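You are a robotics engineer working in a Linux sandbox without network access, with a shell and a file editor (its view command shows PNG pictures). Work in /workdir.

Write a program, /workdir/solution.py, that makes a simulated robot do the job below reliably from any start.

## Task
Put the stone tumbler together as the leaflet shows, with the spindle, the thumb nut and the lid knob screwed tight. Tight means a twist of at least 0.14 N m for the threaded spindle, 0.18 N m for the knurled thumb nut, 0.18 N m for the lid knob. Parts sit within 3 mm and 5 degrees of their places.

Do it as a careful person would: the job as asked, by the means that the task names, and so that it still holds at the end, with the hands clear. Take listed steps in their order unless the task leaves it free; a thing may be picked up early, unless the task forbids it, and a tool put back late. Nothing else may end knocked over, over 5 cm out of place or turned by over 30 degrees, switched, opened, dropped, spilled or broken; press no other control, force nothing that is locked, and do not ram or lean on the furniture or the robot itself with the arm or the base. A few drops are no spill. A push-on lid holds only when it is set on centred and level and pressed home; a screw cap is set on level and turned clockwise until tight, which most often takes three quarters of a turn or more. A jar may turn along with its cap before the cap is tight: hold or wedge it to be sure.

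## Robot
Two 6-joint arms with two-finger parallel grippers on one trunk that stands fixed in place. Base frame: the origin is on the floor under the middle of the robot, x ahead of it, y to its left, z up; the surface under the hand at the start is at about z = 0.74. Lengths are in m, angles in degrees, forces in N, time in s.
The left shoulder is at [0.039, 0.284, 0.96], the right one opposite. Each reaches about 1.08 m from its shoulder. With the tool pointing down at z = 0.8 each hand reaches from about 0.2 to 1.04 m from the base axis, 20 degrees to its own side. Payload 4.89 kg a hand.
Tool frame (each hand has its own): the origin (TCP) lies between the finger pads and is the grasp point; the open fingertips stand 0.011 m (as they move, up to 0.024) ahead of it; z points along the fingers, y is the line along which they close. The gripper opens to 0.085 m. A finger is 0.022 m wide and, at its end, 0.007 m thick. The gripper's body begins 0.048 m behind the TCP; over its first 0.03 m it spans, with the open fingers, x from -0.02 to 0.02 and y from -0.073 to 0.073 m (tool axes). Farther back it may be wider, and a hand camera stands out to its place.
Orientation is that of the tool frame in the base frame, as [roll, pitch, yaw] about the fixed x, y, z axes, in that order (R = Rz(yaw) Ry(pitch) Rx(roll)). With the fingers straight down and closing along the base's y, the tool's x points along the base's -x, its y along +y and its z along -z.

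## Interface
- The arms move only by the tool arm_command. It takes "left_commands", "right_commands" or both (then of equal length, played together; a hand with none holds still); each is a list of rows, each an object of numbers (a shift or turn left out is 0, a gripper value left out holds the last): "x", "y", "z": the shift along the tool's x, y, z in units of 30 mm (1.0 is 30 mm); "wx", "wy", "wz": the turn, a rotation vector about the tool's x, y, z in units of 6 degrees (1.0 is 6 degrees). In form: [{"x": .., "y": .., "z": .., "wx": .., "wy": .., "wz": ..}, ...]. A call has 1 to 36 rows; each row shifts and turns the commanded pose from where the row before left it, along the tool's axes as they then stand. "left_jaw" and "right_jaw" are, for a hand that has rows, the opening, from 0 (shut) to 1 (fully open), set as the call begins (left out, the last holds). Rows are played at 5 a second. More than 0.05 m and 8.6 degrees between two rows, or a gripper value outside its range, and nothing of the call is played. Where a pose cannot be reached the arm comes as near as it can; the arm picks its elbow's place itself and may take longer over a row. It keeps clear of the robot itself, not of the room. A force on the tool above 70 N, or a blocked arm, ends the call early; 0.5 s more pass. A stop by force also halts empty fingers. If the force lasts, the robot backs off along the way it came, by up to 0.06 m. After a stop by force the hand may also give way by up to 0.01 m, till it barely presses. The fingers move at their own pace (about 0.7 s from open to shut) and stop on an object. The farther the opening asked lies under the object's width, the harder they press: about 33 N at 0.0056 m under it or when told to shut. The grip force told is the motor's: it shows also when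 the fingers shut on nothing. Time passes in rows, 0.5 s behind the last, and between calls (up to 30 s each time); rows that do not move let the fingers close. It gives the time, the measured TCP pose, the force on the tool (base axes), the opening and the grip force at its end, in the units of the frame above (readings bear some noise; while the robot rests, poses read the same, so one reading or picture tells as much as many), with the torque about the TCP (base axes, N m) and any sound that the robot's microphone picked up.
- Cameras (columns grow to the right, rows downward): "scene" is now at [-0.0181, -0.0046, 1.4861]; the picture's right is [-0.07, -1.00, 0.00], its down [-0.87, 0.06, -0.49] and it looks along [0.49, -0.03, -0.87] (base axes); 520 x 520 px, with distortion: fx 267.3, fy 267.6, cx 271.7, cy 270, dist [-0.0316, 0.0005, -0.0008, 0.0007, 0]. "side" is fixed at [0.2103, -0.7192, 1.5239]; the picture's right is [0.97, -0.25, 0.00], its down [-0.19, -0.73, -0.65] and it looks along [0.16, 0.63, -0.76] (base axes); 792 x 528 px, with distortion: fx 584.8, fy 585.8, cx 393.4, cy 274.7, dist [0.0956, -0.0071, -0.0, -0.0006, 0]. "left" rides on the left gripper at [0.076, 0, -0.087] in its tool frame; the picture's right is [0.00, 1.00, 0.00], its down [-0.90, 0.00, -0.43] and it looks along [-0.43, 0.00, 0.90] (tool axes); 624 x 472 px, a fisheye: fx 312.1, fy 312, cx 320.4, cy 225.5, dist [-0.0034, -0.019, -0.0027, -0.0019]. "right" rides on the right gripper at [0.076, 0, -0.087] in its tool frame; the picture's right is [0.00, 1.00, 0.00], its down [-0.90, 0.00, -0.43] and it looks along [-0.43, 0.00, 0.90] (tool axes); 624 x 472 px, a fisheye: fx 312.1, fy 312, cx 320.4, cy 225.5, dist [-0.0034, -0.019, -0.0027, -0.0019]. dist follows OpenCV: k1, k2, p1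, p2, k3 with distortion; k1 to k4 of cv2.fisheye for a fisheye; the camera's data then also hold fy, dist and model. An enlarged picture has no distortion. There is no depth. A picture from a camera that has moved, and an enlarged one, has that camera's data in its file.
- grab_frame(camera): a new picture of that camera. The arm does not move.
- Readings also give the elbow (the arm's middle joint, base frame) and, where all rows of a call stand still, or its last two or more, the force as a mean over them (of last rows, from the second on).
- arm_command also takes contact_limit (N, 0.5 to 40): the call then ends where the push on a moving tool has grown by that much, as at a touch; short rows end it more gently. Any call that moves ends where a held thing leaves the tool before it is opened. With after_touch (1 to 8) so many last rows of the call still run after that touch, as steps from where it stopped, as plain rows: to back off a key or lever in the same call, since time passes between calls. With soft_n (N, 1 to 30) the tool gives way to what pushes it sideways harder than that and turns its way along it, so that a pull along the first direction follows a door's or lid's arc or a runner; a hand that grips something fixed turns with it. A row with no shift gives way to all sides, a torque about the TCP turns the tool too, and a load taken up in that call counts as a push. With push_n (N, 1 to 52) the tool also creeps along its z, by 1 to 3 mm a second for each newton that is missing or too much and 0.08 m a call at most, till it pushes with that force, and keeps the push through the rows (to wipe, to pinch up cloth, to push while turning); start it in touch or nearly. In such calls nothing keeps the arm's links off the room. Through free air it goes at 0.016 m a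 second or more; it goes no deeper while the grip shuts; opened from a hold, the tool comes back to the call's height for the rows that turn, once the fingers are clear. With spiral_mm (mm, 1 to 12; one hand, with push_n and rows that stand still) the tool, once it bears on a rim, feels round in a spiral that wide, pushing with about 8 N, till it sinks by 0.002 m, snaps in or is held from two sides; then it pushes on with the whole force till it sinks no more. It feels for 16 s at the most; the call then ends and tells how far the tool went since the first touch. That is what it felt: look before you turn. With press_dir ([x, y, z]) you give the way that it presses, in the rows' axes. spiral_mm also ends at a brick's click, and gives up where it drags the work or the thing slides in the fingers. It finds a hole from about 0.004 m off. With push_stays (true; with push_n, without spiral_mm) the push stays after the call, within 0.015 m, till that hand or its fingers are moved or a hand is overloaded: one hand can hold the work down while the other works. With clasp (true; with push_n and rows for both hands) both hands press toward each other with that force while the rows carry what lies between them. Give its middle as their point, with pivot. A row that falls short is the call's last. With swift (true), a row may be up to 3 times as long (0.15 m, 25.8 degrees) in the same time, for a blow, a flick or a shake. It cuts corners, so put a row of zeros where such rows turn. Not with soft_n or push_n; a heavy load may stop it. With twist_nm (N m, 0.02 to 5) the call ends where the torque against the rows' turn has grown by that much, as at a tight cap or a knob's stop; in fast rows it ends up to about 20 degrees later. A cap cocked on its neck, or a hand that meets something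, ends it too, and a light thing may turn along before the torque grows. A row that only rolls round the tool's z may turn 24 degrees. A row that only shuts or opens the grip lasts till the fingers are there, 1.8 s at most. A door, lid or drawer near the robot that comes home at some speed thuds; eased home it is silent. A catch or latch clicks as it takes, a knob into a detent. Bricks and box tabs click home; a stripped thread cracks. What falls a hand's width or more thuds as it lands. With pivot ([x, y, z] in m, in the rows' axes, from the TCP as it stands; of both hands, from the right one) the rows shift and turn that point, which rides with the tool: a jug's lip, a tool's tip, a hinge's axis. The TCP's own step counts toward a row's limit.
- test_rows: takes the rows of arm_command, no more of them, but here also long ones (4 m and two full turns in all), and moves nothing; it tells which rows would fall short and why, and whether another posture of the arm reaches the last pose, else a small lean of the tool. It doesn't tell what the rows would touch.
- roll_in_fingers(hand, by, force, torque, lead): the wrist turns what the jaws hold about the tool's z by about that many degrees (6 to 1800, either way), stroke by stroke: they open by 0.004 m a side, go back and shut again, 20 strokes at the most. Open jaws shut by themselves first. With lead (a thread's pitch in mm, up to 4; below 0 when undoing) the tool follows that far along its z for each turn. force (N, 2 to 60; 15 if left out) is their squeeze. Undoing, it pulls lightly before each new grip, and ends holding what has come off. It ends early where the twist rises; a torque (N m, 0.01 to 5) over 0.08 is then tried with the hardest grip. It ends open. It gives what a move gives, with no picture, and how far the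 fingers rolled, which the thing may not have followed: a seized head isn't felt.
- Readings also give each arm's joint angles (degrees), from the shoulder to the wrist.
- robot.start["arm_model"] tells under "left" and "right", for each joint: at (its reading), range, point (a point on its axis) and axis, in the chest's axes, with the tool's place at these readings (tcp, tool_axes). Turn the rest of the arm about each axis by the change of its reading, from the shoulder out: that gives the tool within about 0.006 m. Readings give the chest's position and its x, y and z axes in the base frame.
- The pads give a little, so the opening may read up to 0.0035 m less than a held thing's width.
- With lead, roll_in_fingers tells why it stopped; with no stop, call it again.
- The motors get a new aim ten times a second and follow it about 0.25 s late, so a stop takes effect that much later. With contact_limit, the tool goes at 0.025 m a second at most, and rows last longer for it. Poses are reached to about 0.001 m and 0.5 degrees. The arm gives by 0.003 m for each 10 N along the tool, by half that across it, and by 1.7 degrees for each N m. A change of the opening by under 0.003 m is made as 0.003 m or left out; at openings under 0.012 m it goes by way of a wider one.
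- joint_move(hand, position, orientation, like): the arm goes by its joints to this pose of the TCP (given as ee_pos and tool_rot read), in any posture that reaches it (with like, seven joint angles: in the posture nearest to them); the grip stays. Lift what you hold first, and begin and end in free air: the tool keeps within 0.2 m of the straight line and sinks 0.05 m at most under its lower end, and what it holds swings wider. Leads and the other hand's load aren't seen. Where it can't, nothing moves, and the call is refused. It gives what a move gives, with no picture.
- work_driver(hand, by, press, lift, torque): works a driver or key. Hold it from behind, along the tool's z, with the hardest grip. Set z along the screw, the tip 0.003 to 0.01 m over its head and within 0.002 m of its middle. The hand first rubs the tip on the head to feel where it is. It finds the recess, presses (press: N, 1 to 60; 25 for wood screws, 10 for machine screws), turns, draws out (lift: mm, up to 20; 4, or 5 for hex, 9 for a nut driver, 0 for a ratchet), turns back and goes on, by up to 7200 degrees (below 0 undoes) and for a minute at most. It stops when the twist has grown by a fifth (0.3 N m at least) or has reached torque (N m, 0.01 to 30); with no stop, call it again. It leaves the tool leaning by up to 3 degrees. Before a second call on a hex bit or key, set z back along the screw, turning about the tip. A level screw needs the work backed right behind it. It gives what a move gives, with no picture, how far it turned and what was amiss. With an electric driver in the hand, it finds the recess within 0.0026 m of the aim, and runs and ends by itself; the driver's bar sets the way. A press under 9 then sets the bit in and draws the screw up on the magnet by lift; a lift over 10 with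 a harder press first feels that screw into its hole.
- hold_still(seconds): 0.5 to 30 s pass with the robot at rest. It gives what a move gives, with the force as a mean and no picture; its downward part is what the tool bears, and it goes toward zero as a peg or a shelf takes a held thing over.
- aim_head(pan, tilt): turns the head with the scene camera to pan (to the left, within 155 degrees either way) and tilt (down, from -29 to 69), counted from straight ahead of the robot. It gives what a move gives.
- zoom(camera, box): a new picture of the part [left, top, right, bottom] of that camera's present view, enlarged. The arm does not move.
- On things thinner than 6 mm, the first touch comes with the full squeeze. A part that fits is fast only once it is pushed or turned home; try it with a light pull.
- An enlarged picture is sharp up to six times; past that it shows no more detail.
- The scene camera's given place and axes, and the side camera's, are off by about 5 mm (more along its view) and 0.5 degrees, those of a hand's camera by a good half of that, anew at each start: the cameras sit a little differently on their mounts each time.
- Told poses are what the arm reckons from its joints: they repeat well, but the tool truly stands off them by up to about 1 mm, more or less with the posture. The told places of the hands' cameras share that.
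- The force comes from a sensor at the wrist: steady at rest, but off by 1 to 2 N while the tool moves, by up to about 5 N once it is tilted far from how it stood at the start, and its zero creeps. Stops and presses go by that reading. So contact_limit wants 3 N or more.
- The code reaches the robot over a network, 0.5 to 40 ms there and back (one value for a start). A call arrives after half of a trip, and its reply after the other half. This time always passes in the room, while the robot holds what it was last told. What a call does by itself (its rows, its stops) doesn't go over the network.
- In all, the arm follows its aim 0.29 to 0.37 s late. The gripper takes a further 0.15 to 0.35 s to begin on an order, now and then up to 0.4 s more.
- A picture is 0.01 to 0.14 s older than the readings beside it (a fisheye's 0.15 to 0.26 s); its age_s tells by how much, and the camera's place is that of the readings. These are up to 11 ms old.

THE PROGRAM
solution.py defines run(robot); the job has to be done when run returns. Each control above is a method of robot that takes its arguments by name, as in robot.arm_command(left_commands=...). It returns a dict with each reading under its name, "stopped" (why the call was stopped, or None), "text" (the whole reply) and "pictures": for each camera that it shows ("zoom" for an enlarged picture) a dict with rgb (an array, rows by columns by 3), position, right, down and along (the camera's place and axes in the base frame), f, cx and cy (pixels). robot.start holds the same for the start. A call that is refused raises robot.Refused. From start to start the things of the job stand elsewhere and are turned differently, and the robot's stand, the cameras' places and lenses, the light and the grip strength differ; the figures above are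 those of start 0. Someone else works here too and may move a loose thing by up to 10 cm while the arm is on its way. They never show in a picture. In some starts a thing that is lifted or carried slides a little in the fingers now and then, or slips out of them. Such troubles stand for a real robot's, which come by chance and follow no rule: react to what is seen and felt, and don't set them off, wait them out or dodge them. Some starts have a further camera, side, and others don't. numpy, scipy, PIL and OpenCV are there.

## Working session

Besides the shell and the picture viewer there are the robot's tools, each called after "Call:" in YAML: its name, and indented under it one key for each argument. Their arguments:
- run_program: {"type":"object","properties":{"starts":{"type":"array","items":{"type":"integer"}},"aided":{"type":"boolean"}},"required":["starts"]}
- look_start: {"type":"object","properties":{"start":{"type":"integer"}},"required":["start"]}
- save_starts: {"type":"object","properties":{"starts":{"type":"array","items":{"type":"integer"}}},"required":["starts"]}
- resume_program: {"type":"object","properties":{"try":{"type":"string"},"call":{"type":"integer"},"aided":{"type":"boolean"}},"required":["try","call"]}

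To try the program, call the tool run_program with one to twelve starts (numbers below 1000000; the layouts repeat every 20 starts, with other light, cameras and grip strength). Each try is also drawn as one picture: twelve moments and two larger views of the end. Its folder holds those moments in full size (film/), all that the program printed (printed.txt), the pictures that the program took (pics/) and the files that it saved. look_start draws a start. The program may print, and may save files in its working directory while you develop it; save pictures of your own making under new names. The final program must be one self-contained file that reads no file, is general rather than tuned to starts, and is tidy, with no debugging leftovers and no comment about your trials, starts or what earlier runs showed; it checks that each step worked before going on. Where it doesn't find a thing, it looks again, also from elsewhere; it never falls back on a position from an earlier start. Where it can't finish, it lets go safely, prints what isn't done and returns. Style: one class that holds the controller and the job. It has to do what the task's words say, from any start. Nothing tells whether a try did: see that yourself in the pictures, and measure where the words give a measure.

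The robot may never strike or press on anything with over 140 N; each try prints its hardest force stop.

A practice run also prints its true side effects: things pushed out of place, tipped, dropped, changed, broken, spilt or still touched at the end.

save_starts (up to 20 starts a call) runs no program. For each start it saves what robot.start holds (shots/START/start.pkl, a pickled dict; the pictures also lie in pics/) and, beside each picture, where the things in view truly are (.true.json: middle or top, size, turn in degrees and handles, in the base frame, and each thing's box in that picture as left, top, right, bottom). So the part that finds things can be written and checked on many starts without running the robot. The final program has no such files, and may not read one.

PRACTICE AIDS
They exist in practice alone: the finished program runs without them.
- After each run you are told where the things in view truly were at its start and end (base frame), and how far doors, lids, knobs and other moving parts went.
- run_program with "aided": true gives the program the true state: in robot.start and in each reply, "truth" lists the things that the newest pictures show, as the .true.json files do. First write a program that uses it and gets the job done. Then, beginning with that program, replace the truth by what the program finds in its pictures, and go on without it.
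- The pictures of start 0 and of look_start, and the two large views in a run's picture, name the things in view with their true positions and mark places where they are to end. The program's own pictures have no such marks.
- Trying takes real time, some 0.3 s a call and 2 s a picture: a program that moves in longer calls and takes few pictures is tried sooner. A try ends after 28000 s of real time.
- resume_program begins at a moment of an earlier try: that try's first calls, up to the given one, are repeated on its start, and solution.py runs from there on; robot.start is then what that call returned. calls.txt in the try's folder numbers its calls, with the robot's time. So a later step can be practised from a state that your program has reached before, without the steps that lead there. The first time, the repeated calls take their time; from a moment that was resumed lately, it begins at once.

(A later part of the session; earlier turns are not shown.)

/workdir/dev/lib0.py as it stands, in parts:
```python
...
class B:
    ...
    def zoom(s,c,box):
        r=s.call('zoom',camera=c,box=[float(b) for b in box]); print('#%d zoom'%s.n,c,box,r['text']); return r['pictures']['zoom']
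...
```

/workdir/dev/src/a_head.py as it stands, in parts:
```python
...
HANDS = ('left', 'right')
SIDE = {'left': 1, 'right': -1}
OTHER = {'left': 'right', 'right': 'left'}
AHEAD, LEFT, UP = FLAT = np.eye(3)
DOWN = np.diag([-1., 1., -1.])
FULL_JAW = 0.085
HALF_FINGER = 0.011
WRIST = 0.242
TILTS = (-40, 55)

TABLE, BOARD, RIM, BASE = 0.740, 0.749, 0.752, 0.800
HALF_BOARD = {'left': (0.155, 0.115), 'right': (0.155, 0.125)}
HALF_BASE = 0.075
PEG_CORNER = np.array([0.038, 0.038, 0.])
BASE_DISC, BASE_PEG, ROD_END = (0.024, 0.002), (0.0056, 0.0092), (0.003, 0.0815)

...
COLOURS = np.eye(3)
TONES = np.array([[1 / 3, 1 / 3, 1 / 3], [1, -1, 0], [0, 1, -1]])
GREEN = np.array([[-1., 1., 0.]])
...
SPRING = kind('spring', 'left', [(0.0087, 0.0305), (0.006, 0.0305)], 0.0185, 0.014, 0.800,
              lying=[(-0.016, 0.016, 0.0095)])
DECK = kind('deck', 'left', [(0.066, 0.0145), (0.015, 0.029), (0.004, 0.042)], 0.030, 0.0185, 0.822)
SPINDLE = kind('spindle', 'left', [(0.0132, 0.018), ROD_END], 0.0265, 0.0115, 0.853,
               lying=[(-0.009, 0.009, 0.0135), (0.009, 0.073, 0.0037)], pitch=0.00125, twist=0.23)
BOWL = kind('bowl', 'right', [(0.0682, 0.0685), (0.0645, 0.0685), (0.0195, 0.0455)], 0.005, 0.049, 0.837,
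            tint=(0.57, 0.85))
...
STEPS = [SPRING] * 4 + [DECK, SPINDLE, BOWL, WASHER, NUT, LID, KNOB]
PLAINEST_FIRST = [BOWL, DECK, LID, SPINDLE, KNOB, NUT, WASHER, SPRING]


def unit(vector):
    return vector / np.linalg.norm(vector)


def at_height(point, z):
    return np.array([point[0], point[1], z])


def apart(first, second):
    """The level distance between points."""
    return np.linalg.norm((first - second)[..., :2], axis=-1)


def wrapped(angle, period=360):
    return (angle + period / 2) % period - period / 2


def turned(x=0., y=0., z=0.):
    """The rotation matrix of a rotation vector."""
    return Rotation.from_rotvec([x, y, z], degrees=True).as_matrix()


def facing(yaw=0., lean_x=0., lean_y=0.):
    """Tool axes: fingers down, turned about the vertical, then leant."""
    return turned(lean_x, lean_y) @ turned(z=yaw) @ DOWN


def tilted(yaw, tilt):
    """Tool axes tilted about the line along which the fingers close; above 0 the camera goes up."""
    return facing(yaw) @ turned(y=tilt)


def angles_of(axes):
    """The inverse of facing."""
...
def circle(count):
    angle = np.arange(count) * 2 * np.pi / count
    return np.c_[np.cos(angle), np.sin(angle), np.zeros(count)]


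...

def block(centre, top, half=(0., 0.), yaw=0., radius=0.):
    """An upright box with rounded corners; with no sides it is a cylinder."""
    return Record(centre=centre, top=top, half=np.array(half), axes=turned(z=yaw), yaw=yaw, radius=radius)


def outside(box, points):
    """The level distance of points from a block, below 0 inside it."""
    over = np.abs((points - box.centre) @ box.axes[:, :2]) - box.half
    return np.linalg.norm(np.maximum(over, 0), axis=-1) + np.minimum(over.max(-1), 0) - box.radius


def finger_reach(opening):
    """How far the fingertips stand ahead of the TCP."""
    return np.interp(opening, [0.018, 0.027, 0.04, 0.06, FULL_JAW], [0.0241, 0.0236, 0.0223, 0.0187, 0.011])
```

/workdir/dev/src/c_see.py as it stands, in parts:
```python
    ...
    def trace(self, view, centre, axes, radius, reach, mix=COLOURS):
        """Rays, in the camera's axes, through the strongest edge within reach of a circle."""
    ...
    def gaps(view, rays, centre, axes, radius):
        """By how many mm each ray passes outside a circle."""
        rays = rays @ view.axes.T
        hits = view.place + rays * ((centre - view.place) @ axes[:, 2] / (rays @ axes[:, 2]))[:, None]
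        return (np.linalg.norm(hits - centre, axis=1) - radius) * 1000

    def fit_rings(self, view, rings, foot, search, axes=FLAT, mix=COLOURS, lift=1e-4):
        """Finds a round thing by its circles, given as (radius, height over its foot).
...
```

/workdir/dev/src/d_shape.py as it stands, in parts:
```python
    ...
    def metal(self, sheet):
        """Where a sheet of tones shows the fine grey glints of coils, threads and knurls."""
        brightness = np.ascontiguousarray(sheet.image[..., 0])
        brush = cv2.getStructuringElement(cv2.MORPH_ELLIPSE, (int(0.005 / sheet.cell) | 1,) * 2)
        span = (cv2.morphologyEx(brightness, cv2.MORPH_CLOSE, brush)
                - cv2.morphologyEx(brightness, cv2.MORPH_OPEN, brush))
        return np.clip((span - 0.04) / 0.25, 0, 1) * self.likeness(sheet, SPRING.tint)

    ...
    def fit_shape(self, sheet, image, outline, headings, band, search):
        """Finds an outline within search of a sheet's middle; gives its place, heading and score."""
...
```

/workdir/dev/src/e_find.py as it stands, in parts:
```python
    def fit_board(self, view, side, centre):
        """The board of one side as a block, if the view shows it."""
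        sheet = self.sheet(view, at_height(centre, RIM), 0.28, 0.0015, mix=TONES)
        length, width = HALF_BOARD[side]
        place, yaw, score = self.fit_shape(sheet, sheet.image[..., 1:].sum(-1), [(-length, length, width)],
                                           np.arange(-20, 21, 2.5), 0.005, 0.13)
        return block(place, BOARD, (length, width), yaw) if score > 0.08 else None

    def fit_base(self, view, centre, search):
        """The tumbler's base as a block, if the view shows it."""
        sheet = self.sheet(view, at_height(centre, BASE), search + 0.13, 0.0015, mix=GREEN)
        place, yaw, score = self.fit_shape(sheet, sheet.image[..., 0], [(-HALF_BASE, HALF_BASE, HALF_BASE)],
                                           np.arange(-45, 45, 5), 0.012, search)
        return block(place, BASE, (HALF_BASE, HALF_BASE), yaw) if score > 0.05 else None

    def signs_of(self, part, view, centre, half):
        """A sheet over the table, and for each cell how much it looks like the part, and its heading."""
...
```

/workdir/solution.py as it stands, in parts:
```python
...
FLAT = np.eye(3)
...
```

```bash
cd /workdir/dev/src; cat > b_motion.py <<'EOF'


class Assembler:
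    """The controller of both arms and the job that they do. A step that fails raises RuntimeError."""

    def __init__(self, robot):
        self.robot = robot
        self.now = dict(robot.start)
        self.aim = {hand: self.pose(hand) for hand in HANDS}
        self.lens = robot.start['pictures']
        self.mount, self.shoulder = {}, {}
        for hand in HANDS:
            (place, axes), (eye, eye_axes) = self.pose(hand), self.told_pose(self.lens[hand])
            self.mount[hand] = axes.T @ (eye - place), axes.T @ eye_axes
            self.shoulder[hand] = np.add(self.now['arm_model'][hand]['point'][0], self.now['chest position'])
        self.mount_error = {hand: np.zeros(6) for hand in HANDS}
        self.arm_error = {hand: np.zeros(3) for hand in HANDS}
        self.hand = None
        self.base = None
        self.boards = {}
        self.loose = []
        self.placed = []
        self.load = None

    # ---------------------------------------------------------------- moving

    def pose(self, hand):
        turn = Rotation.from_euler('xyz', self.now[hand + '_tool_rot'], degrees=True)
        return np.array(self.now[hand + '_ee_pos']), turn.as_matrix()

    def rows(self, hand, way, step, swing):
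        """Rows that lead a hand through the poses of way, easing in and out of each."""
        place, axes = self.aim[hand]
        rows = []
        for goal, goal_axes in way:
            start, first, last = place, angles_of(axes), angles_of(goal_axes)
            length = max(np.linalg.norm(goal - start) / step, np.linalg.norm(last - first) / swing)
            count = max(1, int(np.ceil(1.5 * length)))
            for share in np.arange(1, count + 1) / count:
                share = share * share * (3 - 2 * share)
                next_place = start + share * (goal - start)
                next_axes = facing(*(first + share * (last - first)))
                shift = axes.T @ (next_place - place) / 0.03
                turn = Rotation.from_matrix(axes.T @ next_axes).as_rotvec(degrees=True) / 6
                rows.append(dict(zip(('x', 'y', 'z', 'wx', 'wy', 'wz'), map(float, (*shift, *turn)))))
                place, axes = next_place, next_axes
        return rows

    def play(self, hand, rows, jaw=None, **options):
        """Plays rows on one hand; gives why they were stopped, or None."""
        if jaw is not None:
            options[hand + '_jaw'] = float(np.clip(jaw / FULL_JAW, 0, 1))
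        for first in range(0, len(rows), 36):
            self.now.update(self.robot.arm_command(**{hand + '_commands': rows[first:first + 36]}, **options))
            if self.now['stopped']:
                break
        if self.now['stopped'] or 'push_n' in options:
            self.aim[hand] = self.pose(hand)
        if self.load and self.now[self.hand + '_grip_width'] < 0.5 * self.load.part.width:
            name, self.load = self.load.part.name, None
            raise RuntimeError(f'the {name} left the fingers')
        return self.now['stopped']

    def move(self, hand, *way, jaw=None, step=0.04, swing=7., **options):
        """Goes through poses and comes to rest; gives why it did not get there, or None."""
        stopped = self.play(hand, self.rows(hand, way, step, swing) + STILL, jaw, **options)
        if stopped:
            return stopped
        (goal, goal_axes), (place, axes) = way[-1], self.pose(hand)
        if np.linalg.norm(place - goal) > 0.004 or np.abs(axes - goal_axes).max() > 0.04:
            self.aim[hand] = place, axes
            return 'it fell short'
        self.aim[hand] = (goal + place) / 2, facing(*(angles_of(goal_axes) + angles_of(axes)) / 2)
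        return None

    def feel_to(self, hand, place, force=5):
        """Goes slowly to a place or to the first touch; gives how far short of it the hand is."""
        self.move(hand, (place, self.aim[hand][1]), step=0.005, contact_limit=force)
        return np.linalg.norm(self.pose(hand)[0] - place)

    def way_to(self, hand, goal, goal_axes):
        """The poses that lead over the top of everything to a goal."""
        place, axes = self.aim[hand]
        hang = 0.025 if self.load is None else max(0.025, np.linalg.norm(self.load.foot[[0, 2]]))
        clear = max(BASE + 0.011, self.top_of(self.placed + self.loose)) + hang + 0.018
        way = [(at_height(place, clear), axes)] if place[2] < clear - 0.002 else []
        way += [(at_height(goal, clear), goal_axes)] if goal[2] < clear - 0.002 else []
        return way + [(goal, goal_axes)]

    def travel(self, hand, goal, goal_axes, jaw=None):
        stopped = self.move(hand, *self.way_to(hand, goal, goal_axes), jaw=jaw)
        if stopped:
            raise RuntimeError(f'the {hand} hand did not get through: {stopped}')

    def in_reach(self, hand, goal, goal_axes, *then):
        way = self.way_to(hand, goal, goal_axes) + list(then)
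        reply = self.robot.test_rows(**{hand + '_commands': self.rows(hand, way, 0.3, 45)})
        return not any('fall short' in key for key in reply)

    def set_jaw(self, hand, opening):
        self.play(hand, STILL, opening)
        return self.now[hand + '_grip_width']

    def park(self, hand):
        middle = self.base.centre[1] if self.base else 0.
        self.travel(hand, np.array([0.48, middle + SIDE[hand] * 0.38, 1.1]), DOWN, FULL_JAW)

    def work_with(self, hand):
        """Makes this the working hand and gets the other one out of its way."""
        if hand != self.hand:
            self.park(OTHER[hand])
            self.hand = hand

    # --------------------------------------------------------------- looking

    @staticmethod
    def told_pose(picture):
        return np.array(picture['position']), np.column_stack([picture[key] for key in ('right', 'down', 'along')])

    def look(self, hand, centre, radius, axes=FLAT):
        """An enlarged picture of a disc in space, by a hand's camera."""
        lens, (place, tool), (eye, eye_axes) = self.lens[hand], self.pose(hand), self.mount[hand]
        rays = (centre + radius * circle(16) @ axes.T - place - tool @ eye) @ tool @ eye_axes
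        across = np.hypot(rays[:, 0], rays[:, 1])
        pixels = rays[:, :2] * (lens['f'] * np.arctan2(across, rays[:, 2]) / across)[:, None]
        pixels += [lens['cx'], lens['cy']]
        size = np.array(lens['rgb'].shape[1::-1])
        low = np.clip(pixels.min(0), 0, size - 40)
        high = np.clip(pixels.max(0), low + 40, size)
        told = self.robot.zoom(camera=hand, box=[int(edge) for edge in (*low, *high)])['pictures']['zoom']
        view = Record(rgb=told['rgb'].astype(np.float32), told=self.told_pose(told),
                      matrix=np.array([[told['f'], 0, told['cx']], [0, told['f'], told['cy']], [0, 0, 1]]))
        return self.corrected(view, self.mount_error[hand])

    def look_down(self, centre, radius, distance):
        """Takes the working hand's camera over a disc, as straight over it as shows it all."""
        eye = centre + UP * distance - AHEAD * max(0., radius - 0.3 * distance)
        for lean in (0, 10, 20, 30):
            axes = facing(lean_y=lean)
            place = eye - axes @ self.mount[self.hand][0]
            if self.in_reach(self.hand, place, axes):
                break
        else:
            return None
        self.travel(self.hand, place, axes, FULL_JAW)
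        return self.look(self.hand, centre, radius)

    @staticmethod
    def corrected(view, error):
        """The view with its camera's pose put right by an error in mm and degrees."""
        place, axes = view.told
        view.place, view.axes = place + axes @ error[:3] / 1000, axes @ turned(*error[3:])
        return view

EOF
python - <<'EOF'
s=open('a_head.py').read()
s=s.replace("TILTS = (-40, 55)\n","TILTS = (-40, 55)\nSTILL = [{'x': 0.}] * 2\n")
s=s.replace("def block(centre","""def thing_at(part, foot, heading=None):
    return Record(part=part, foot=foot, heading=heading)


def block(centre""")
open('a_head.py','w').write(s)
s=open('e_find.py').read()
s='''    # --------------------------------------------------------------- finding

'''+s+'''    def find_base(self):
        """Looks for the base from high up until it shows."""
        guesses = [np.array([x, y, BASE]) for x, y in ((0.5, 0.), (0.65, 0.), (0.5, 0.2), (0.5, -0.2))]
        for guess in ([self.base.centre] if self.base else []) + guesses:
            view = self.look_down(guess, 0.24, 0.4)
            rough = view and self.fit_base(view, guess, 0.17)
            view = rough and self.look_down(rough.centre, 0.13, 0.36)
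            base = view and self.fit_base(view, rough.centre, 0.03)
            if base:
                return base
        raise RuntimeError('the base was not found')

    def calibrate(self):
        """Fits the working hand's camera mount and the base's place to three views of the bare base."""
        hand, base, traces = self.hand, self.base, []

        def circles(centre, yaw):
            pegs = [centre + turned(z=yaw + 90 * quarter) @ PEG_CORNER for quarter in range(4)]
            return [(centre, *BASE_DISC)] + [(peg, *BASE_PEG) for peg in pegs]

        for yaw, height, ahead in ((0, 0.98, 0.05), (-90, 0.88, 0.02), (90, 0.88, 0.02)):
            self.travel(hand, at_height(base.centre, height) + turned(z=yaw) @ AHEAD * ahead, facing(yaw), FULL_JAW)
            view = self.look(hand, base.centre, 0.085)
            centre, _ = self.fit_rings(view, [BASE_DISC], base.centre, 0.015, mix=GREEN)
            for index, (foot, radius, rise) in enumerate(circles(centre, base.yaw)):
                foot, _ = self.fit_rings(view, [(radius, rise)], foot, 0.005, mix=GREEN)
                traces.append((view, index, self.trace(view, foot + UP * rise, FLAT, radius, 0.001, GREEN)))

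        def misses(guess):
            model = circles(base.centre + np.r_[guess[6:8], 0] / 1000, base.yaw + guess[8])
            return np.concatenate([self.gaps(self.corrected(view, guess[:6]), rays,
                                             model[index][0] + UP * model[index][2], FLAT, model[index][1])
                                   for view, index, rays in traces])

        fit = least_squares(lambda guess: np.r_[misses(guess), guess[:6] * np.repeat([0.2, 1.5], 3)],
                            np.zeros(9), loss='cauchy', f_scale=0.3).x
        if np.sum(np.abs(misses(fit)) < 0.4) < 45 * len(traces):
            return False
        self.mount_error[hand] = fit[:6]
        self.base = block(base.centre + np.r_[fit[6:8], 0] / 1000, BASE, base.half, base.yaw + fit[8])
        return True

    def survey(self, centre, parts, everywhere):
        """Looks over the table round centre and notes which of the parts stand where."""
        view = self.look_down(centre, 0.24, 0.45)
        if view is None:
            return []
        board = self.boards[self.hand]
        self.loose = [thing for thing in self.loose if thing.part not in parts]
        found = []
        for part in [part for part in PLAINEST_FIRST if part in parts]:
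            sheet, score, heading = self.signs_of(part, view, centre, 0.23)
            along = (sheet.points - board.centre) @ board.axes[:, 0]
            score = score * (outside(self.base, sheet.points) > 0.005) * (along < board.half[0] + 0.02)
            if not everywhere:
                score = score * (outside(board, sheet.points) < 0.06)
            for _ in range(parts.count(part)):
                for box in self.blocks_of(self.loose + found):
                    score = score * (outside(box, sheet.points) > 0.01 if box.radius < 0.03 else 1)
                peak = np.unravel_index(np.argmax(score), score.shape)
                if score[peak] > LEAST_SIGN.get(part.name, 0.55):
                    found.append(self.grounded(part, sheet.points[peak], None if heading is None else heading[peak]))
        self.loose += found
        return found

    def inspect(self, guess):
        """Looks straight down on a thing and gives it as it stands or lies, if it is there."""
        part = guess.part
        radius = 0.085 if part is SPINDLE else part.radius + 0.03
        view = self.look_down(guess.foot + UP * min(part.height, 0.02), radius, 0.25 if radius > 0.06 else 0.2)
        if view is None:
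            return None
        if part.lying:
            sheet = self.sheet(view, guess.foot + UP * part.lying[0][2], radius + 0.01, 0.0005, mix=TONES)
            place, heading, score = self.fit_shape(sheet, self.metal(sheet), part.lying,
                                                   np.arange(0, 360, 6), 0.004, 0.015)
            if score > LEAST_LYING[part.name]:
                return self.grounded(part, place, heading)
        foot, share = self.fit_rings(view, part.rings, guess.foot, 0.014)
        return self.grounded(part, foot) if share > 0.55 else None

    def find_board(self):
        """Finds the board on the working hand's side."""
        for ahead, aside in ((0., 0.24), (0.1, 0.3), (-0.1, 0.2)):
            centre = at_height(self.base.centre, BOARD) + [ahead, SIDE[self.hand] * aside, 0.]
            view = self.look_down(centre, 0.27, 0.5)
            board = view and self.fit_board(view, self.hand, centre)
            if board:
                return board
        raise RuntimeError(f'the {self.hand} board was not found')

    def find(self, part):
        """Looks for a part on its own board first, and then all over the table."""
        to_come = STEPS[len(self.placed):]
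        homes = [(part.side, 0., 0.), (part.side, 0., 0.15), (part.side, -0.06, -0.2),
                 (OTHER[part.side], -0.03, -0.05), (OTHER[part.side], 0., 0.15), (part.side, 0., 0.35)]
        for attempt, (hand, ahead, aside) in enumerate(homes):
            self.work_with(hand)
            centre = at_height(self.boards[hand].centre, BOARD) + [ahead, SIDE[hand] * aside, 0.]
            parts = [other for other in to_come if other.side == hand] if attempt == 0 else [part]
            for guess in self.survey(centre, parts, attempt > 0):
                thing = self.inspect(guess) if guess.part is part else None
                if thing:
                    self.loose = [other for other in self.loose if other is not guess] + [thing]
                    return thing
        raise RuntimeError(f'the {part.name} was not found')

'''
open('e_find.py','w').write(s)
s=open('a_head.py').read()
s=s.replace("WASHER, SPRING]\n","WASHER, SPRING]\nLEAST_SIGN = {'spring': 0.38, 'spindle': 0.2}\nLEAST_LYING = {'spring': 0.58, 'spindle': 0.38}\n")
open('a_head.py','w').write(s)
EOF
cat > f_plan.py <<'EOF'
    # -------------------------------------------------------------- planning

    def floor_at(self, point):
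        return BOARD if any(outside(board, point) < 0 for board in self.boards.values()) else TABLE

    def grounded(self, part, point, heading=None):
        return thing_at(part, at_height(point, self.floor_at(point)), heading)

    @staticmethod
    def blocks_of(things):
        blocks = []
        for thing in things:
            if thing.heading is None:
                blocks += [block(thing.foot, thing.foot[2] + height + 0.002, radius=radius + 0.001)
                           for radius, height in thing.part.rings]
                continue
            for start, end, half in thing.part.lying:
                blocks.append(block(thing.foot + turned(z=thing.heading) @ AHEAD * (start + end) / 2,
                                    thing.foot[2] + thing.part.lying[0][2] + half,
                                    ((end - start) / 2, half), thing.heading))
        return blocks

    def top_of(self, things):
        return max([RIM] + [box.top for box in self.blocks_of(things)])

    def obstacles(self, but=None):
        """Everything on the table as blocks: things, the base, the boards' rims and the leaflet's stand."""
        blocks = self.blocks_of([thing for thing in self.placed + self.loose if thing is not but])
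        blocks.append(block(self.base.centre, BASE + 0.011, self.base.half, self.base.yaw))
        for board in self.boards.values():
            for normal, sign in product(np.eye(2), (-1, 1)):
                middle = board.centre + board.axes[:, :2] @ (sign * normal * (board.half - 0.0025))
                blocks.append(block(middle, RIM, np.where(normal, 0.0025, board.half), board.yaw))
        far_edge = max(board.centre[0] + board.half[0] for board in self.boards.values())
        for step in range(6):
            middle = np.array([far_edge + 0.13 + 0.03 * step, self.base.centre[1], 0.])
            blocks.append(block(middle, TABLE + 0.045 * (step + 1), (0.1, 0.3)))
        return blocks

    @staticmethod
    def hand_points(opening):
        """Points on the outside of the gripper, its camera and the wrist, in the tool's axes."""
        reach, half = finger_reach(opening), opening / 2
        levels = np.array([[HALF_FINGER, half + 0.007, reach], [HALF_FINGER, half + 0.012, reach - 0.035],
                           [0.0175, half + 0.033, -0.03], [0.02, 0.07, -0.048], [0.038, 0.07, -0.08],
                           [0.04, 0.04, -0.13], [0.06, 0.06, -0.27]])
        levels = np.concatenate([np.linspace(*pair, 4) for pair in zip(levels, levels[1:])])
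        body = levels[:, None] * [(x, y, 1) for x, y in product((-1, 0, 1), (-1, -0.5, 0, 0.5, 1))]
        camera = list(product((0.055, 0.075, 0.095), (-0.022, 0, 0.022), (-0.075, -0.105)))
        return np.concatenate([body.reshape(-1, 3), camera])

    @staticmethod
    def clearance(points, blocks):
        return min(np.maximum(outside(box, points), points[:, 2] - box.top).min() for box in blocks)

    def room_for(self, place, axes, opening, blocks):
        """How far the hand keeps from all blocks at a pose and on its way in; below 0 if the arm can't be there."""
        from_shoulder = place - axes[:, 2] * WRIST - self.shoulder[self.hand]
        if apart(from_shoulder, 0) < 0.285 or axes[:2, 2] @ unit(from_shoulder[:2]) > 0.6:
            return -1.
        points = place + self.hand_points(opening) @ axes.T
        return self.clearance(np.concatenate([points, points - axes[:, 2] * 0.03]), blocks)

    @staticmethod
    def grips(thing):
        """The ways to take hold of a thing, each with its cost and what is done with the thing next."""
        part, lying = thing.part, thing.heading is not None
        if lying:
            ends = [thing.heading] + [thing.heading + 180] * (part is SPRING)
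            ways = [(end, end + 180 * (tilt < 0), tilt, 'stand') for end in ends for tilt in TILTS]
            ways += [(thing.heading, thing.heading + turn, tilt, 'shift')
                     for turn in (0, 180) for tilt in (0, -15, 15, -28, 28)]
        else:
            ways = [(None, yaw, tilt, 'shift' if tilt else 'fit')
                    for yaw in range(-120, 121, 10) for tilt in (0, -12, 12, -20, 20, -28, 28)]
        for (end, yaw, tilt, purpose), wall in product(ways, (-1, 1) if part is BOWL else (0,)):
            axes, slant = tilted(yaw, tilt), np.radians(tilt)
            tip = thing.foot + UP * HALF_FINGER * abs(np.sin(slant))
            if lying:
                along = part.lying[0][0] + HALF_FINGER * np.cos(slant) + 0.0025
                tip += UP * 0.002 + turned(z=end) @ AHEAD * along
            else:
                tip += UP * part.tip + axes[:, 1] * wall * BOWL_WALL
                tip -= turned(z=yaw) @ AHEAD * np.clip(0.0003 * tilt, -0.006, 0.006)
            cost = 2e-5 * abs(wrapped(yaw)) + (0.008 + 1e-4 * abs(tilt)) * (purpose == 'shift')
            yield Record(place=tip - axes[:, 2] * finger_reach(part.width), axes=axes, yaw=yaw, tilt=tilt,
                         end=end, purpose=purpose, cost=cost)

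    def best_of(self, options, what):
        """The roomiest and cheapest of options that the arm reaches."""
        options = sorted((option for option in options if option.room > 0),
                         key=lambda option: option.cost - min(option.room, 0.012))
        for option in options[:40]:
            if self.in_reach(self.hand, option.place - option.axes[:, 2] * 0.06, option.axes,
                             (option.place, option.axes)):
                return option
        raise RuntimeError(f'there is no room to {what}')

    def choose_grip(self, thing):
        blocks, grips = self.obstacles(but=thing), list(self.grips(thing))
        for grip in grips:
            grip.room = self.room_for(grip.place, grip.axes, thing.part.width + JAW_PLAY, blocks)
        return self.best_of(grips, f'grip the {thing.part.name}')

    def slope_of(self, thing):
        """By how much a lying thing's thin end hangs down."""
        if thing.part is not SPINDLE:
            return 0.
        (_, _, head), (_, length, rod) = SPINDLE.lying
        end = thing.foot + turned(z=thing.heading) @ AHEAD * length
        return np.degrees(np.arcsin((thing.foot[2] + head - self.floor_at(end) - rod) / length))

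    def choose_release(self):
        """A free place on the board for the load, where it comes to stand or lie well for the next grip."""
        load, board, blocks = self.load, self.boards[self.hand], self.obstacles()
        part, grip, options = load.part, load.grip, []
        opening = part.width + JAW_PLAY
        foot, tilt, yaws = load.foot, grip.tilt, range(-150, 151, 30)
        if grip.purpose == 'stand':
            foot = load.end
            tilt = np.clip(tilt - np.sign(tilt) * (90 + load.slope), *TILTS)
        for x, y, yaw in product(np.arange(-0.12, 0.1, 0.03), np.arange(-0.06, 0.07, 0.03), yaws):
            spot, axes = at_height(board.centre + board.axes @ [x, y, 0], BOARD), tilted(yaw, tilt)
            room = min(outside(box, spot) for box in blocks) - part.radius - 0.015
            if room < 0 or apart(spot, self.shoulder[self.hand]) < 0.31:
                continue
            place = spot - axes @ foot
            room = min(room, self.room_for(place, axes, opening, blocks))
            if grip.purpose == 'shift' and grip.end is not None and room > 0:
                laid = thing_at(part, spot, grip.end + yaw - grip.yaw)
                end = spot + turned(z=laid.heading) @ AHEAD * part.lying[-1][1]
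                room = min(room, min(outside(box, end) for box in blocks) - 0.005,
                           max(self.room_for(after.place, after.axes, opening, blocks) - after.cost
                               for after in self.grips(laid) if after.purpose == 'stand'))
            cost = 0.01 * apart(place, self.aim[self.hand][0]) + 2e-5 * abs(yaw - wrapped(grip.yaw))
            options.append(Record(place=place, axes=axes, room=room, cost=cost))
        return self.best_of(options, f'put the {part.name} down')

EOF
python - <<'EOF'
s=open('a_head.py').read()
s=s.replace("STILL =","JAW_PLAY = 0.016\nSTILL =").replace("HALF_BASE = 0.075\n","HALF_BASE = 0.075\nBOWL_WALL = 0.0655\n")
open('a_head.py','w').write(s)
EOF
cat > g_job.py <<'EOF'
    # -------------------------------------------------------------- handling

    def take(self, thing, grip):
        hand, part = self.hand, thing.part
        tip = grip.place[2] + grip.axes[2, 2] * finger_reach(part.width)
        standoff = (self.top_of(self.loose) + 0.012 - tip) / -grip.axes[2, 2]
        self.travel(hand, grip.place - grip.axes[:, 2] * standoff, grip.axes, part.width + JAW_PLAY)
        if self.feel_to(hand, grip.place) > 0.003:
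            raise RuntimeError(f'the fingers met something on their way to the {part.name}')
        if abs(self.set_jaw(hand, 0) - part.width) > 0.004:
            raise RuntimeError(f'the fingers did not close on the {part.name}')
        place, axes = self.pose(hand)
        foot = axes.T @ (thing.foot - place)
        foot[1] = np.sign(foot[1]) * BOWL_HELD * (part is BOWL)
        self.load = Record(part=part, grip=grip, foot=foot)
        if grip.purpose == 'stand':
            start, _, half = part.lying[0]
            self.load.end = foot + axes.T @ (UP * half + turned(z=grip.end) @ AHEAD * start)
            self.load.slope = self.slope_of(thing)
        self.loose = [other for other in self.loose if other is not thing]

    def let_go(self):
        """Opens the fingers and draws them back along the tool."""
        hand, part, self.load = self.hand, self.load.part, None
        self.set_jaw(hand, part.width + JAW_PLAY)
        place, axes = self.aim[hand]
        self.move(hand, (place - axes[:, 2] * (part.height - part.tip + 0.015), axes), step=0.015)

    def put_down(self):
        release = self.choose_release()
        self.travel(self.hand, release.place + UP * 0.025, release.axes)
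        self.feel_to(self.hand, release.place - UP * 0.005, force=4)
        self.let_go()

    def fetch(self, part):
        """Ends with the part upright in an upright hand, having stood it up or shifted it as needed."""
        for _ in range(8):
            thing = self.find(part)
            grip = self.choose_grip(thing)
            self.take(thing, grip)
            if grip.purpose == 'fit':
                return
            self.put_down()
        raise RuntimeError(f'the {part.name} would not stand within reach')

    # ------------------------------------------------------------ assembling

    def sight(self, part):
        """Where the load's foot belongs, as seen from straight over the peg, stud or rod that takes it."""
        hand, foot, mix = self.hand, self.base.centre, GREEN
        if part is SPRING:
            foot, rings = foot + turned(z=self.base.yaw + 90 * len(self.placed)) @ PEG_CORNER, [BASE_PEG]
        elif part is DECK:
            rings = [BASE_DISC]
        elif part is SPINDLE:
            foot, rings, mix = self.placed[-1].foot, DECK.rings[1:], COLOURS
        else:
            foot, rings, mix = at_height(self.placed[-1].foot, SPINDLE.seat), [ROD_END], COLOURS
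        mark = foot + UP * rings[-1][1]
        eye = DOWN @ self.mount[hand][0]
        height = max(BASE + 0.011, self.top_of(self.placed + self.loose)) + self.load.foot[2] + 0.02
        self.travel(hand, at_height(mark - eye + AHEAD * 0.012 * (part is DECK), height), DOWN)
        foot, share = self.fit_rings(self.look(hand, mark, rings[0][0] + 0.012), rings, foot, 0.006, mix=mix)
        self.robot.say('sight', part.name, foot, round(share, 2))
        if share < 0.4:
            raise RuntimeError(f'the place for the {part.name} was not where it had been')
        return at_height(foot, part.seat)

    def see_load(self):
        """Looks how the load sits in the fingers."""
        load, (place, axes) = self.load, self.pose(self.hand)
        part, foot = load.part, place + axes @ load.foot
        view = self.look(self.hand, foot + UP * part.rings[0][1], part.radius + 0.015)
        foot, share = self.fit_rings(view, part.rings, foot, 0.006)
        self.robot.say('load', part.name, 'expected', load.foot, 'seen', axes.T @ (foot - place), round(share, 2))
        self.robot.held(part, place, axes)

    def deck_yaw(self):
        """Shows the deck's underside to the other hand's camera; gives its pegs' yaw less the hand's."""
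        hand, other, side = self.hand, OTHER[self.hand], SIDE[self.hand]
        middle = np.array([max(self.base.centre[0], 0.45), self.base.centre[1], 0.])
        self.travel(hand, middle + [0., side * 0.2, 0.92], facing(lean_x=-side * 30))
        self.travel(other, middle + [0., side * 0.03, 0.9], tilted(side * 90, -55), FULL_JAW)
        place, axes = self.pose(hand)
        foot, axes = place + axes @ self.load.foot, axes @ DOWN
        view = self.look(other, foot, 0.085, axes)
        self.park(other)
        sheet = self.sheet(view, foot + axes[:, 2] * 0.003, 0.075, 0.0005, axes, TONES)
        brightness = np.ascontiguousarray(sheet.image[..., 0])
        brush = cv2.getStructuringElement(cv2.MORPH_ELLIPSE, (41, 41))
        pegs = cv2.GaussianBlur(np.minimum(cv2.morphologyEx(brightness, cv2.MORPH_TOPHAT, brush), 0.5), (0, 0), 6)
        best = 0., 0.
        for yaw in np.arange(-45, 45, 0.25):
            cells = [np.rint(150 + turned(z=yaw + 90 * quarter) @ PEG_CORNER / 0.0005).astype(int)
                     for quarter in range(4)]
            score = sum(pegs[y - 16:y + 17, x - 16:x + 17] for x, y, _ in cells).max() / 4
            best = max(best, (score, yaw))
        self.robot.say('deck yaw', best)
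        self.robot.held(DECK, *self.pose(hand))
        if best[0] < 0.12:
            raise RuntimeError("the deck's pegs were not seen")
        return best[1]

    def insert(self, part):
        """Lowers the load onto its peg, stud or rod; gives where its foot belongs."""
        hand = self.hand
        yaw = 90 * bool(part.pitch)
        if part is DECK:
            yaw = wrapped(-self.deck_yaw() + self.base.yaw, 90)
        seat, axes = self.sight(part), facing(yaw)
        entry = max(BASE + 0.011, self.top_of(self.placed)) + 0.008
        self.travel(hand, at_height(seat, entry) - axes @ self.load.foot, axes)
        self.see_load()
        goal = seat - axes @ self.load.foot
        self.feel_to(hand, goal - UP * 0.003)
        self.robot.say('short by', self.pose(hand)[0][2] - goal[2])
        if self.pose(hand)[0][2] - goal[2] > 0.003 + 6 * part.pitch:
            self.play(hand, STILL, push_n=8, spiral_mm=3)
            self.robot.say('spiral', self.now['text'][:300], self.pose(hand)[0][2] - goal[2])
            self.feel_to(hand, at_height(self.pose(hand)[0], goal[2] - 0.003))
            self.robot.say('short by', self.pose(hand)[0][2] - goal[2])
        return seat

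    def screw(self, part, seat):
        hand = self.hand
        self.play(hand, [{'wz': 2.5}] * 14, push_n=4, twist_nm=0.1)
        self.load = None
        self.set_jaw(hand, part.width + 0.01)
        place = at_height(seat, self.pose(hand)[0][2])
        self.move(hand, (place, DOWN))
        for _ in range(2):
            self.now.update(self.robot.roll_in_fingers(hand=hand, by=1800, force=20, torque=part.twist,
                                                       lead=part.pitch * 1000))
            self.aim[hand] = self.pose(hand)
            self.robot.say(self.now['stopped'], {k: v for k, v in self.now.items() if 'roll' in k}, self.now['text'][:400])
            if 'twist' in self.now['text']:
                break
        self.load = Record(part=part, foot=np.zeros(3))
        self.set_jaw(hand, 0)
        for _ in range(4):
            self.play(hand, [{'wz': 0.5}] + STILL)
            if abs(self.now[hand + '_moment'][2]) > part.twist:
                break

    def install(self, part):
        self.fetch(part)
        seat = self.insert(part)
        if part.pitch:
            self.screw(part, seat)
        self.let_go()
        self.placed.append(thing_at(part, seat))

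    def prepare(self):
        self.work_with('left')
        self.base = self.find_base()
        for hand in HANDS:
            self.work_with(hand)
            if not self.calibrate():
                raise RuntimeError('the base was not seen clearly')
            self.boards[hand] = self.find_board()

    def run(self):
        self.prepare()
        for part in STEPS:
            for _ in range(3):
                try:
                    self.install(part)
                    break
                except RuntimeError as trouble:
                    self.robot.say('TROUBLE', trouble)
                    print('TROUBLE', trouble)
                    if self.load:
                        self.put_down()
            else:
                break
        for hand in HANDS:
            self.park(hand)
EOF
cd /workdir; cat > dev/hook.py <<'EOF'


# ---- dev only
import pickle,traceback
np.set_printoptions(precision=4,suppress=True,linewidth=220)
NAME={'spring':'coil spring','deck':'tumbler deck','spindle':'threaded spindle','bowl':'tumbler bowl','washer':'thick washer','thumb nut':'knurled thumb nut','lid':'tumbler lid','lid knob':'lid knob'}
TALL={'spring':.032,'deck':.044,'spindle':.082,'bowl':.069,'washer':.009,'thumb nut':.012,'lid':.016,'lid knob':.021}
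class Spy:
    def __init__(s,r):
        s.r=r; s.start=r.start; s.Refused=r.Refused; s.n=0; s.truth={}; s.note(r.start); s.views=[]; s.f=open('log.txt','w'); s.A=None; s.t=0
    def say(s,*a): print(*a,file=s.f,flush=True)
    def note(s,rep):
        got={}
        for t in rep.get('truth') or []: got.setdefault(t['name'],[]).append(t)
        s.truth.update(got); s.fresh=got
    def held(s,part,place,axes):
        ts=s.fresh.get(NAME[part.name])
        if not ts: return s.say('   truth: not in view')
        t=min(ts,key=lambda t:np.linalg.norm(np.array(t['centre'])-place)); c=axes.T@(np.array(t['centre'])-place)+[0,0,TALL[part.name]/2]
        s.say('   truth: foot',c,'tilt',t.get('tilt'),'yaw',t['yaw'],'hand',np.round(angles_of(axes),1))
    def __getattr__(s,name):
        f=getattr(s.r,name)
        def call(**k):
            rep=f(**k); s.n+=1; s.note(rep); s.t=rep.get('time_s',s.t)
            if name in('arm_command','roll_in_fingers','joint_move'):
                h='left' if 'left_commands' in k or k.get('hand')=='left' else 'right'
                s.say('#%d t%.0f %s n%d'%(s.n,rep['time_s'],h[0],len(k.get(h+'_commands',[]))),np.array(rep[h+'_ee_pos']),np.round(angles_of(Rotation.from_euler('xyz',rep[h+'_tool_rot'],degrees=True).as_matrix())),'F',rep[h+'_force'],'Mz',rep[h+'_moment'][2],'w',rep[h+'_grip_width'],{a:b for a,b in k.items() if 'commands' not in a and 'jaw' not in a} or '',(rep['stopped'] or '')[:90],rep.get('heard',''))
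            return rep
        return call
def watch(A,spy):
    """logs calls of chosen methods, keeps all views and the state"""
    def wrap(name):
        f=getattr(A,name)
        def g(*a,**k):
            if name=='install':
                pickle.dump({n:x for n,x in vars(A).items() if n not in('robot',) and not callable(x)},open('state_%03d.pkl'%spy.n,'wb')); spy.say('=== install',a[0].name,'call',spy.n,'t',spy.t)
            r=f(*a,**k)
            if name=='look':
                fr=traceback.extract_stack(limit=4); tag=fr[-2].name if fr[-2].name!='look_down' else fr[-3].name
                spy.views.append(dict(tag=tag,cam=a[0],n=spy.n,centre=a[1],matrix=r.matrix,told=r.told,err=A.mount_error[a[0]],png=cv2.imencode('.jpg',r.rgb.astype(np.uint8),[1,97])[1],tool={h:A.pose(h) for h in HANDS},truth=dict(spy.fresh),part=A.load.part.name if A.load else None,load=A.load.foot.copy() if A.load else None,done=len(A.placed)))
                pickle.dump(spy.views[-1],open('views.pkl','ab'))
            elif name=='survey': spy.say('survey',[(t.part.name,np.round(t.foot[:2],3).tolist()) for t in r])
            elif name=='inspect':
                ts=spy.fresh.get(NAME[a[0].part.name]); t=ts and min(ts,key=lambda t:apart(np.array(t['centre']),a[0].foot))
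                spy.say('inspect',a[0].part.name,r and (r.foot,r.heading),'truth',t and (t['centre'],t.get('tilt')))
            elif name=='choose_grip': spy.say('grip',r.purpose,'yaw %.0f tilt %.0f room %.4f'%(r.yaw,r.tilt,r.room))
            elif name=='choose_release': spy.say('release',r.place,np.round(angles_of(r.axes)),'room %.4f'%r.room)
            elif name=='calibrate': spy.say('calib',r,A.mount_error[A.hand].round(2),A.base.centre,round(A.base.yaw,2),'truth',[(t['centre'],t['yaw']) for t in spy.truth.get('tumbler base',[])])
            return r
        setattr(A,name,g)
    for n in('look','survey','inspect','choose_grip','choose_release','calibrate','install'): wrap(n)
def run(robot):
    spy=Spy(robot); A=Assembler(spy); watch(A,spy); A.run(); print('placed',len(A.placed),'t',spy.t)
EOF
sed -i 's/^BOWL_WALL = 0.0655/BOWL_WALL, BOWL_HELD = 0.0655, 0.0637/' dev/src/a_head.py
cat > dev/build.sh <<'EOF'
cd /workdir; cat dev/src/*.py dev/hook.py > solution.py; python -m py_compile solution.py && wc -l solution.py
EOF
sh dev/build.sh; python -m pyflakes solution.py 2>/dev/null | head
```

```text
931 solution.py
```

```bash
cd /workdir; ls dev/src; wc -l dev/src/*.py; sh dev/build.sh; head -12 dev/src/c_see.py; tail -3 dev/src/c_see.py | cat -A | cut -c1-80
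```

```text
a_head.py
b_motion.py
c_see.py
d_shape.py
e_find.py
f_plan.py
g_job.py
  142 dev/src/a_head.py
  154 dev/src/b_motion.py
   80 dev/src/c_see.py
   45 dev/src/d_shape.py
  142 dev/src/e_find.py
  138 dev/src/f_plan.py
  177 dev/src/g_job.py
  878 total
931 solution.py
    @staticmethod
    def sample(view, points, mix=COLOURS):
        """Log colours at points in space, mixed into channels, and which points are in the picture."""
        pixels = (points - view.place) @ view.axes @ view.matrix.T
        pixels = (pixels[..., :2] / np.maximum(pixels[..., 2:], 1e-6)).astype(np.float32)
        rgb = cv2.remap(view.rgb, pixels[..., 0], pixels[..., 1], cv2.INTER_LINEAR,
                        borderMode=cv2.BORDER_REPLICATE)
        inside = np.all((pixels > 1) & (pixels < np.array(view.rgb.shape[1::-1]) - 2), axis=-1)
        return np.log(rgb + 20) @ np.float32(mix).T, inside

    def sheet(self, view, centre, half, cell, axes=FLAT, mix=COLOURS):
        """The view redrawn on a plane, with columns along the plane's x and rows along its y."""
            shift = least_squares(cost, shift, loss='cauchy', f_scale=0.25).x$
        return start + axes @ shift / 1000, np.sum(np.abs(misses(shift)) < 0.35)
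$
```

Call:
run_program:
  starts: [3]
  aided: true

```text
start 3: the program ran to its end; ended at 409 s after 210 calls; force stops 0; side effects: none; picture: runs/017_start3/film.png
truly, at the start (base frame, m): tumbler base middle [0.564, -0.041, 0.775], turned -94.0 degrees; coil spring middle [0.543, 0.302, 0.756], turned -58.0 degrees; coil spring middle [0.564, 0.115, 0.765], turned 39.0 degrees; coil spring middle [0.576, 0.197, 0.765], turned 86.0 degrees; coil spring middle [0.499, 0.266, 0.765], turned 21.0 degrees; tumbler deck middle [0.694, 0.231, 0.771], turned -10.0 degrees; tumbler bowl middle [0.561, -0.235, 0.783], turned 91.0 degrees; thick washer middle [0.544, -0.375, 0.753], turned 46.0 degrees; tumbler lid middle [0.715, -0.312, 0.757], turned 91.0 degrees; threaded spindle middle [0.483, 0.207, 0.758], turned 149.0 degrees; knurled thumb nut middle [0.604, -0.354, 0.755], turned -45.0 degrees; lid knob middle [0.702, -0.191, 0.759], turned -140.0 degrees; bowl board middle [0.638, -0.273, 0.746], turned -89.0 degrees; deck board middle [0.612, 0.176, 0.746], turned -91.0 degrees; tumbler leaflet middle [0.914, -0.007, 0.873], turned -88.0 degrees
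truly, at the end (base frame, m): tumbler base middle [0.564, -0.041, 0.775], turned -94.0 degrees; coil spring middle [0.605, -0.006, 0.816], turned -68.0 degrees; coil spring middle [0.529, 0.0, 0.816], turned 31.0 degrees; coil spring middle [0.523, -0.076, 0.816], turned 84.0 degrees; coil spring middle [0.599, -0.082, 0.816], turned -22.0 degrees; tumbler deck middle [0.564, -0.041, 0.844], turned -4.0 degrees; tumbler bowl middle [0.561, -0.235, 0.783], turned 91.0 degrees; thick washer middle [0.544, -0.375, 0.753], turned 46.0 degrees; tumbler lid middle [0.715, -0.312, 0.757], turned 91.0 degrees; threaded spindle middle [0.552, 0.207, 0.79], turned -126.0 degrees; knurled thumb nut middle [0.604, -0.354, 0.755], turned -45.0 degrees; lid knob middle [0.702, -0.191, 0.759], turned -140.0 degrees; deck board middle [0.612, 0.176, 0.746], turned -91.0 degrees; bowl board middle [0.638, -0.273, 0.746], turned -89.0 degrees
TROUBLE the fingers did not close on the spring
TROUBLE the spindle left the fingers
TROUBLE the left hand did not get through: stopped in row 9 (left hand): the arm was blocked (forearm on something outside); the commanded pose is now the measured one
TROUBLE the left hand did not get through: stopped in row 9 (left hand): the arm was blocked (forearm on something outside); the commanded pose is now the measured one
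placed 5 t 408.8
```

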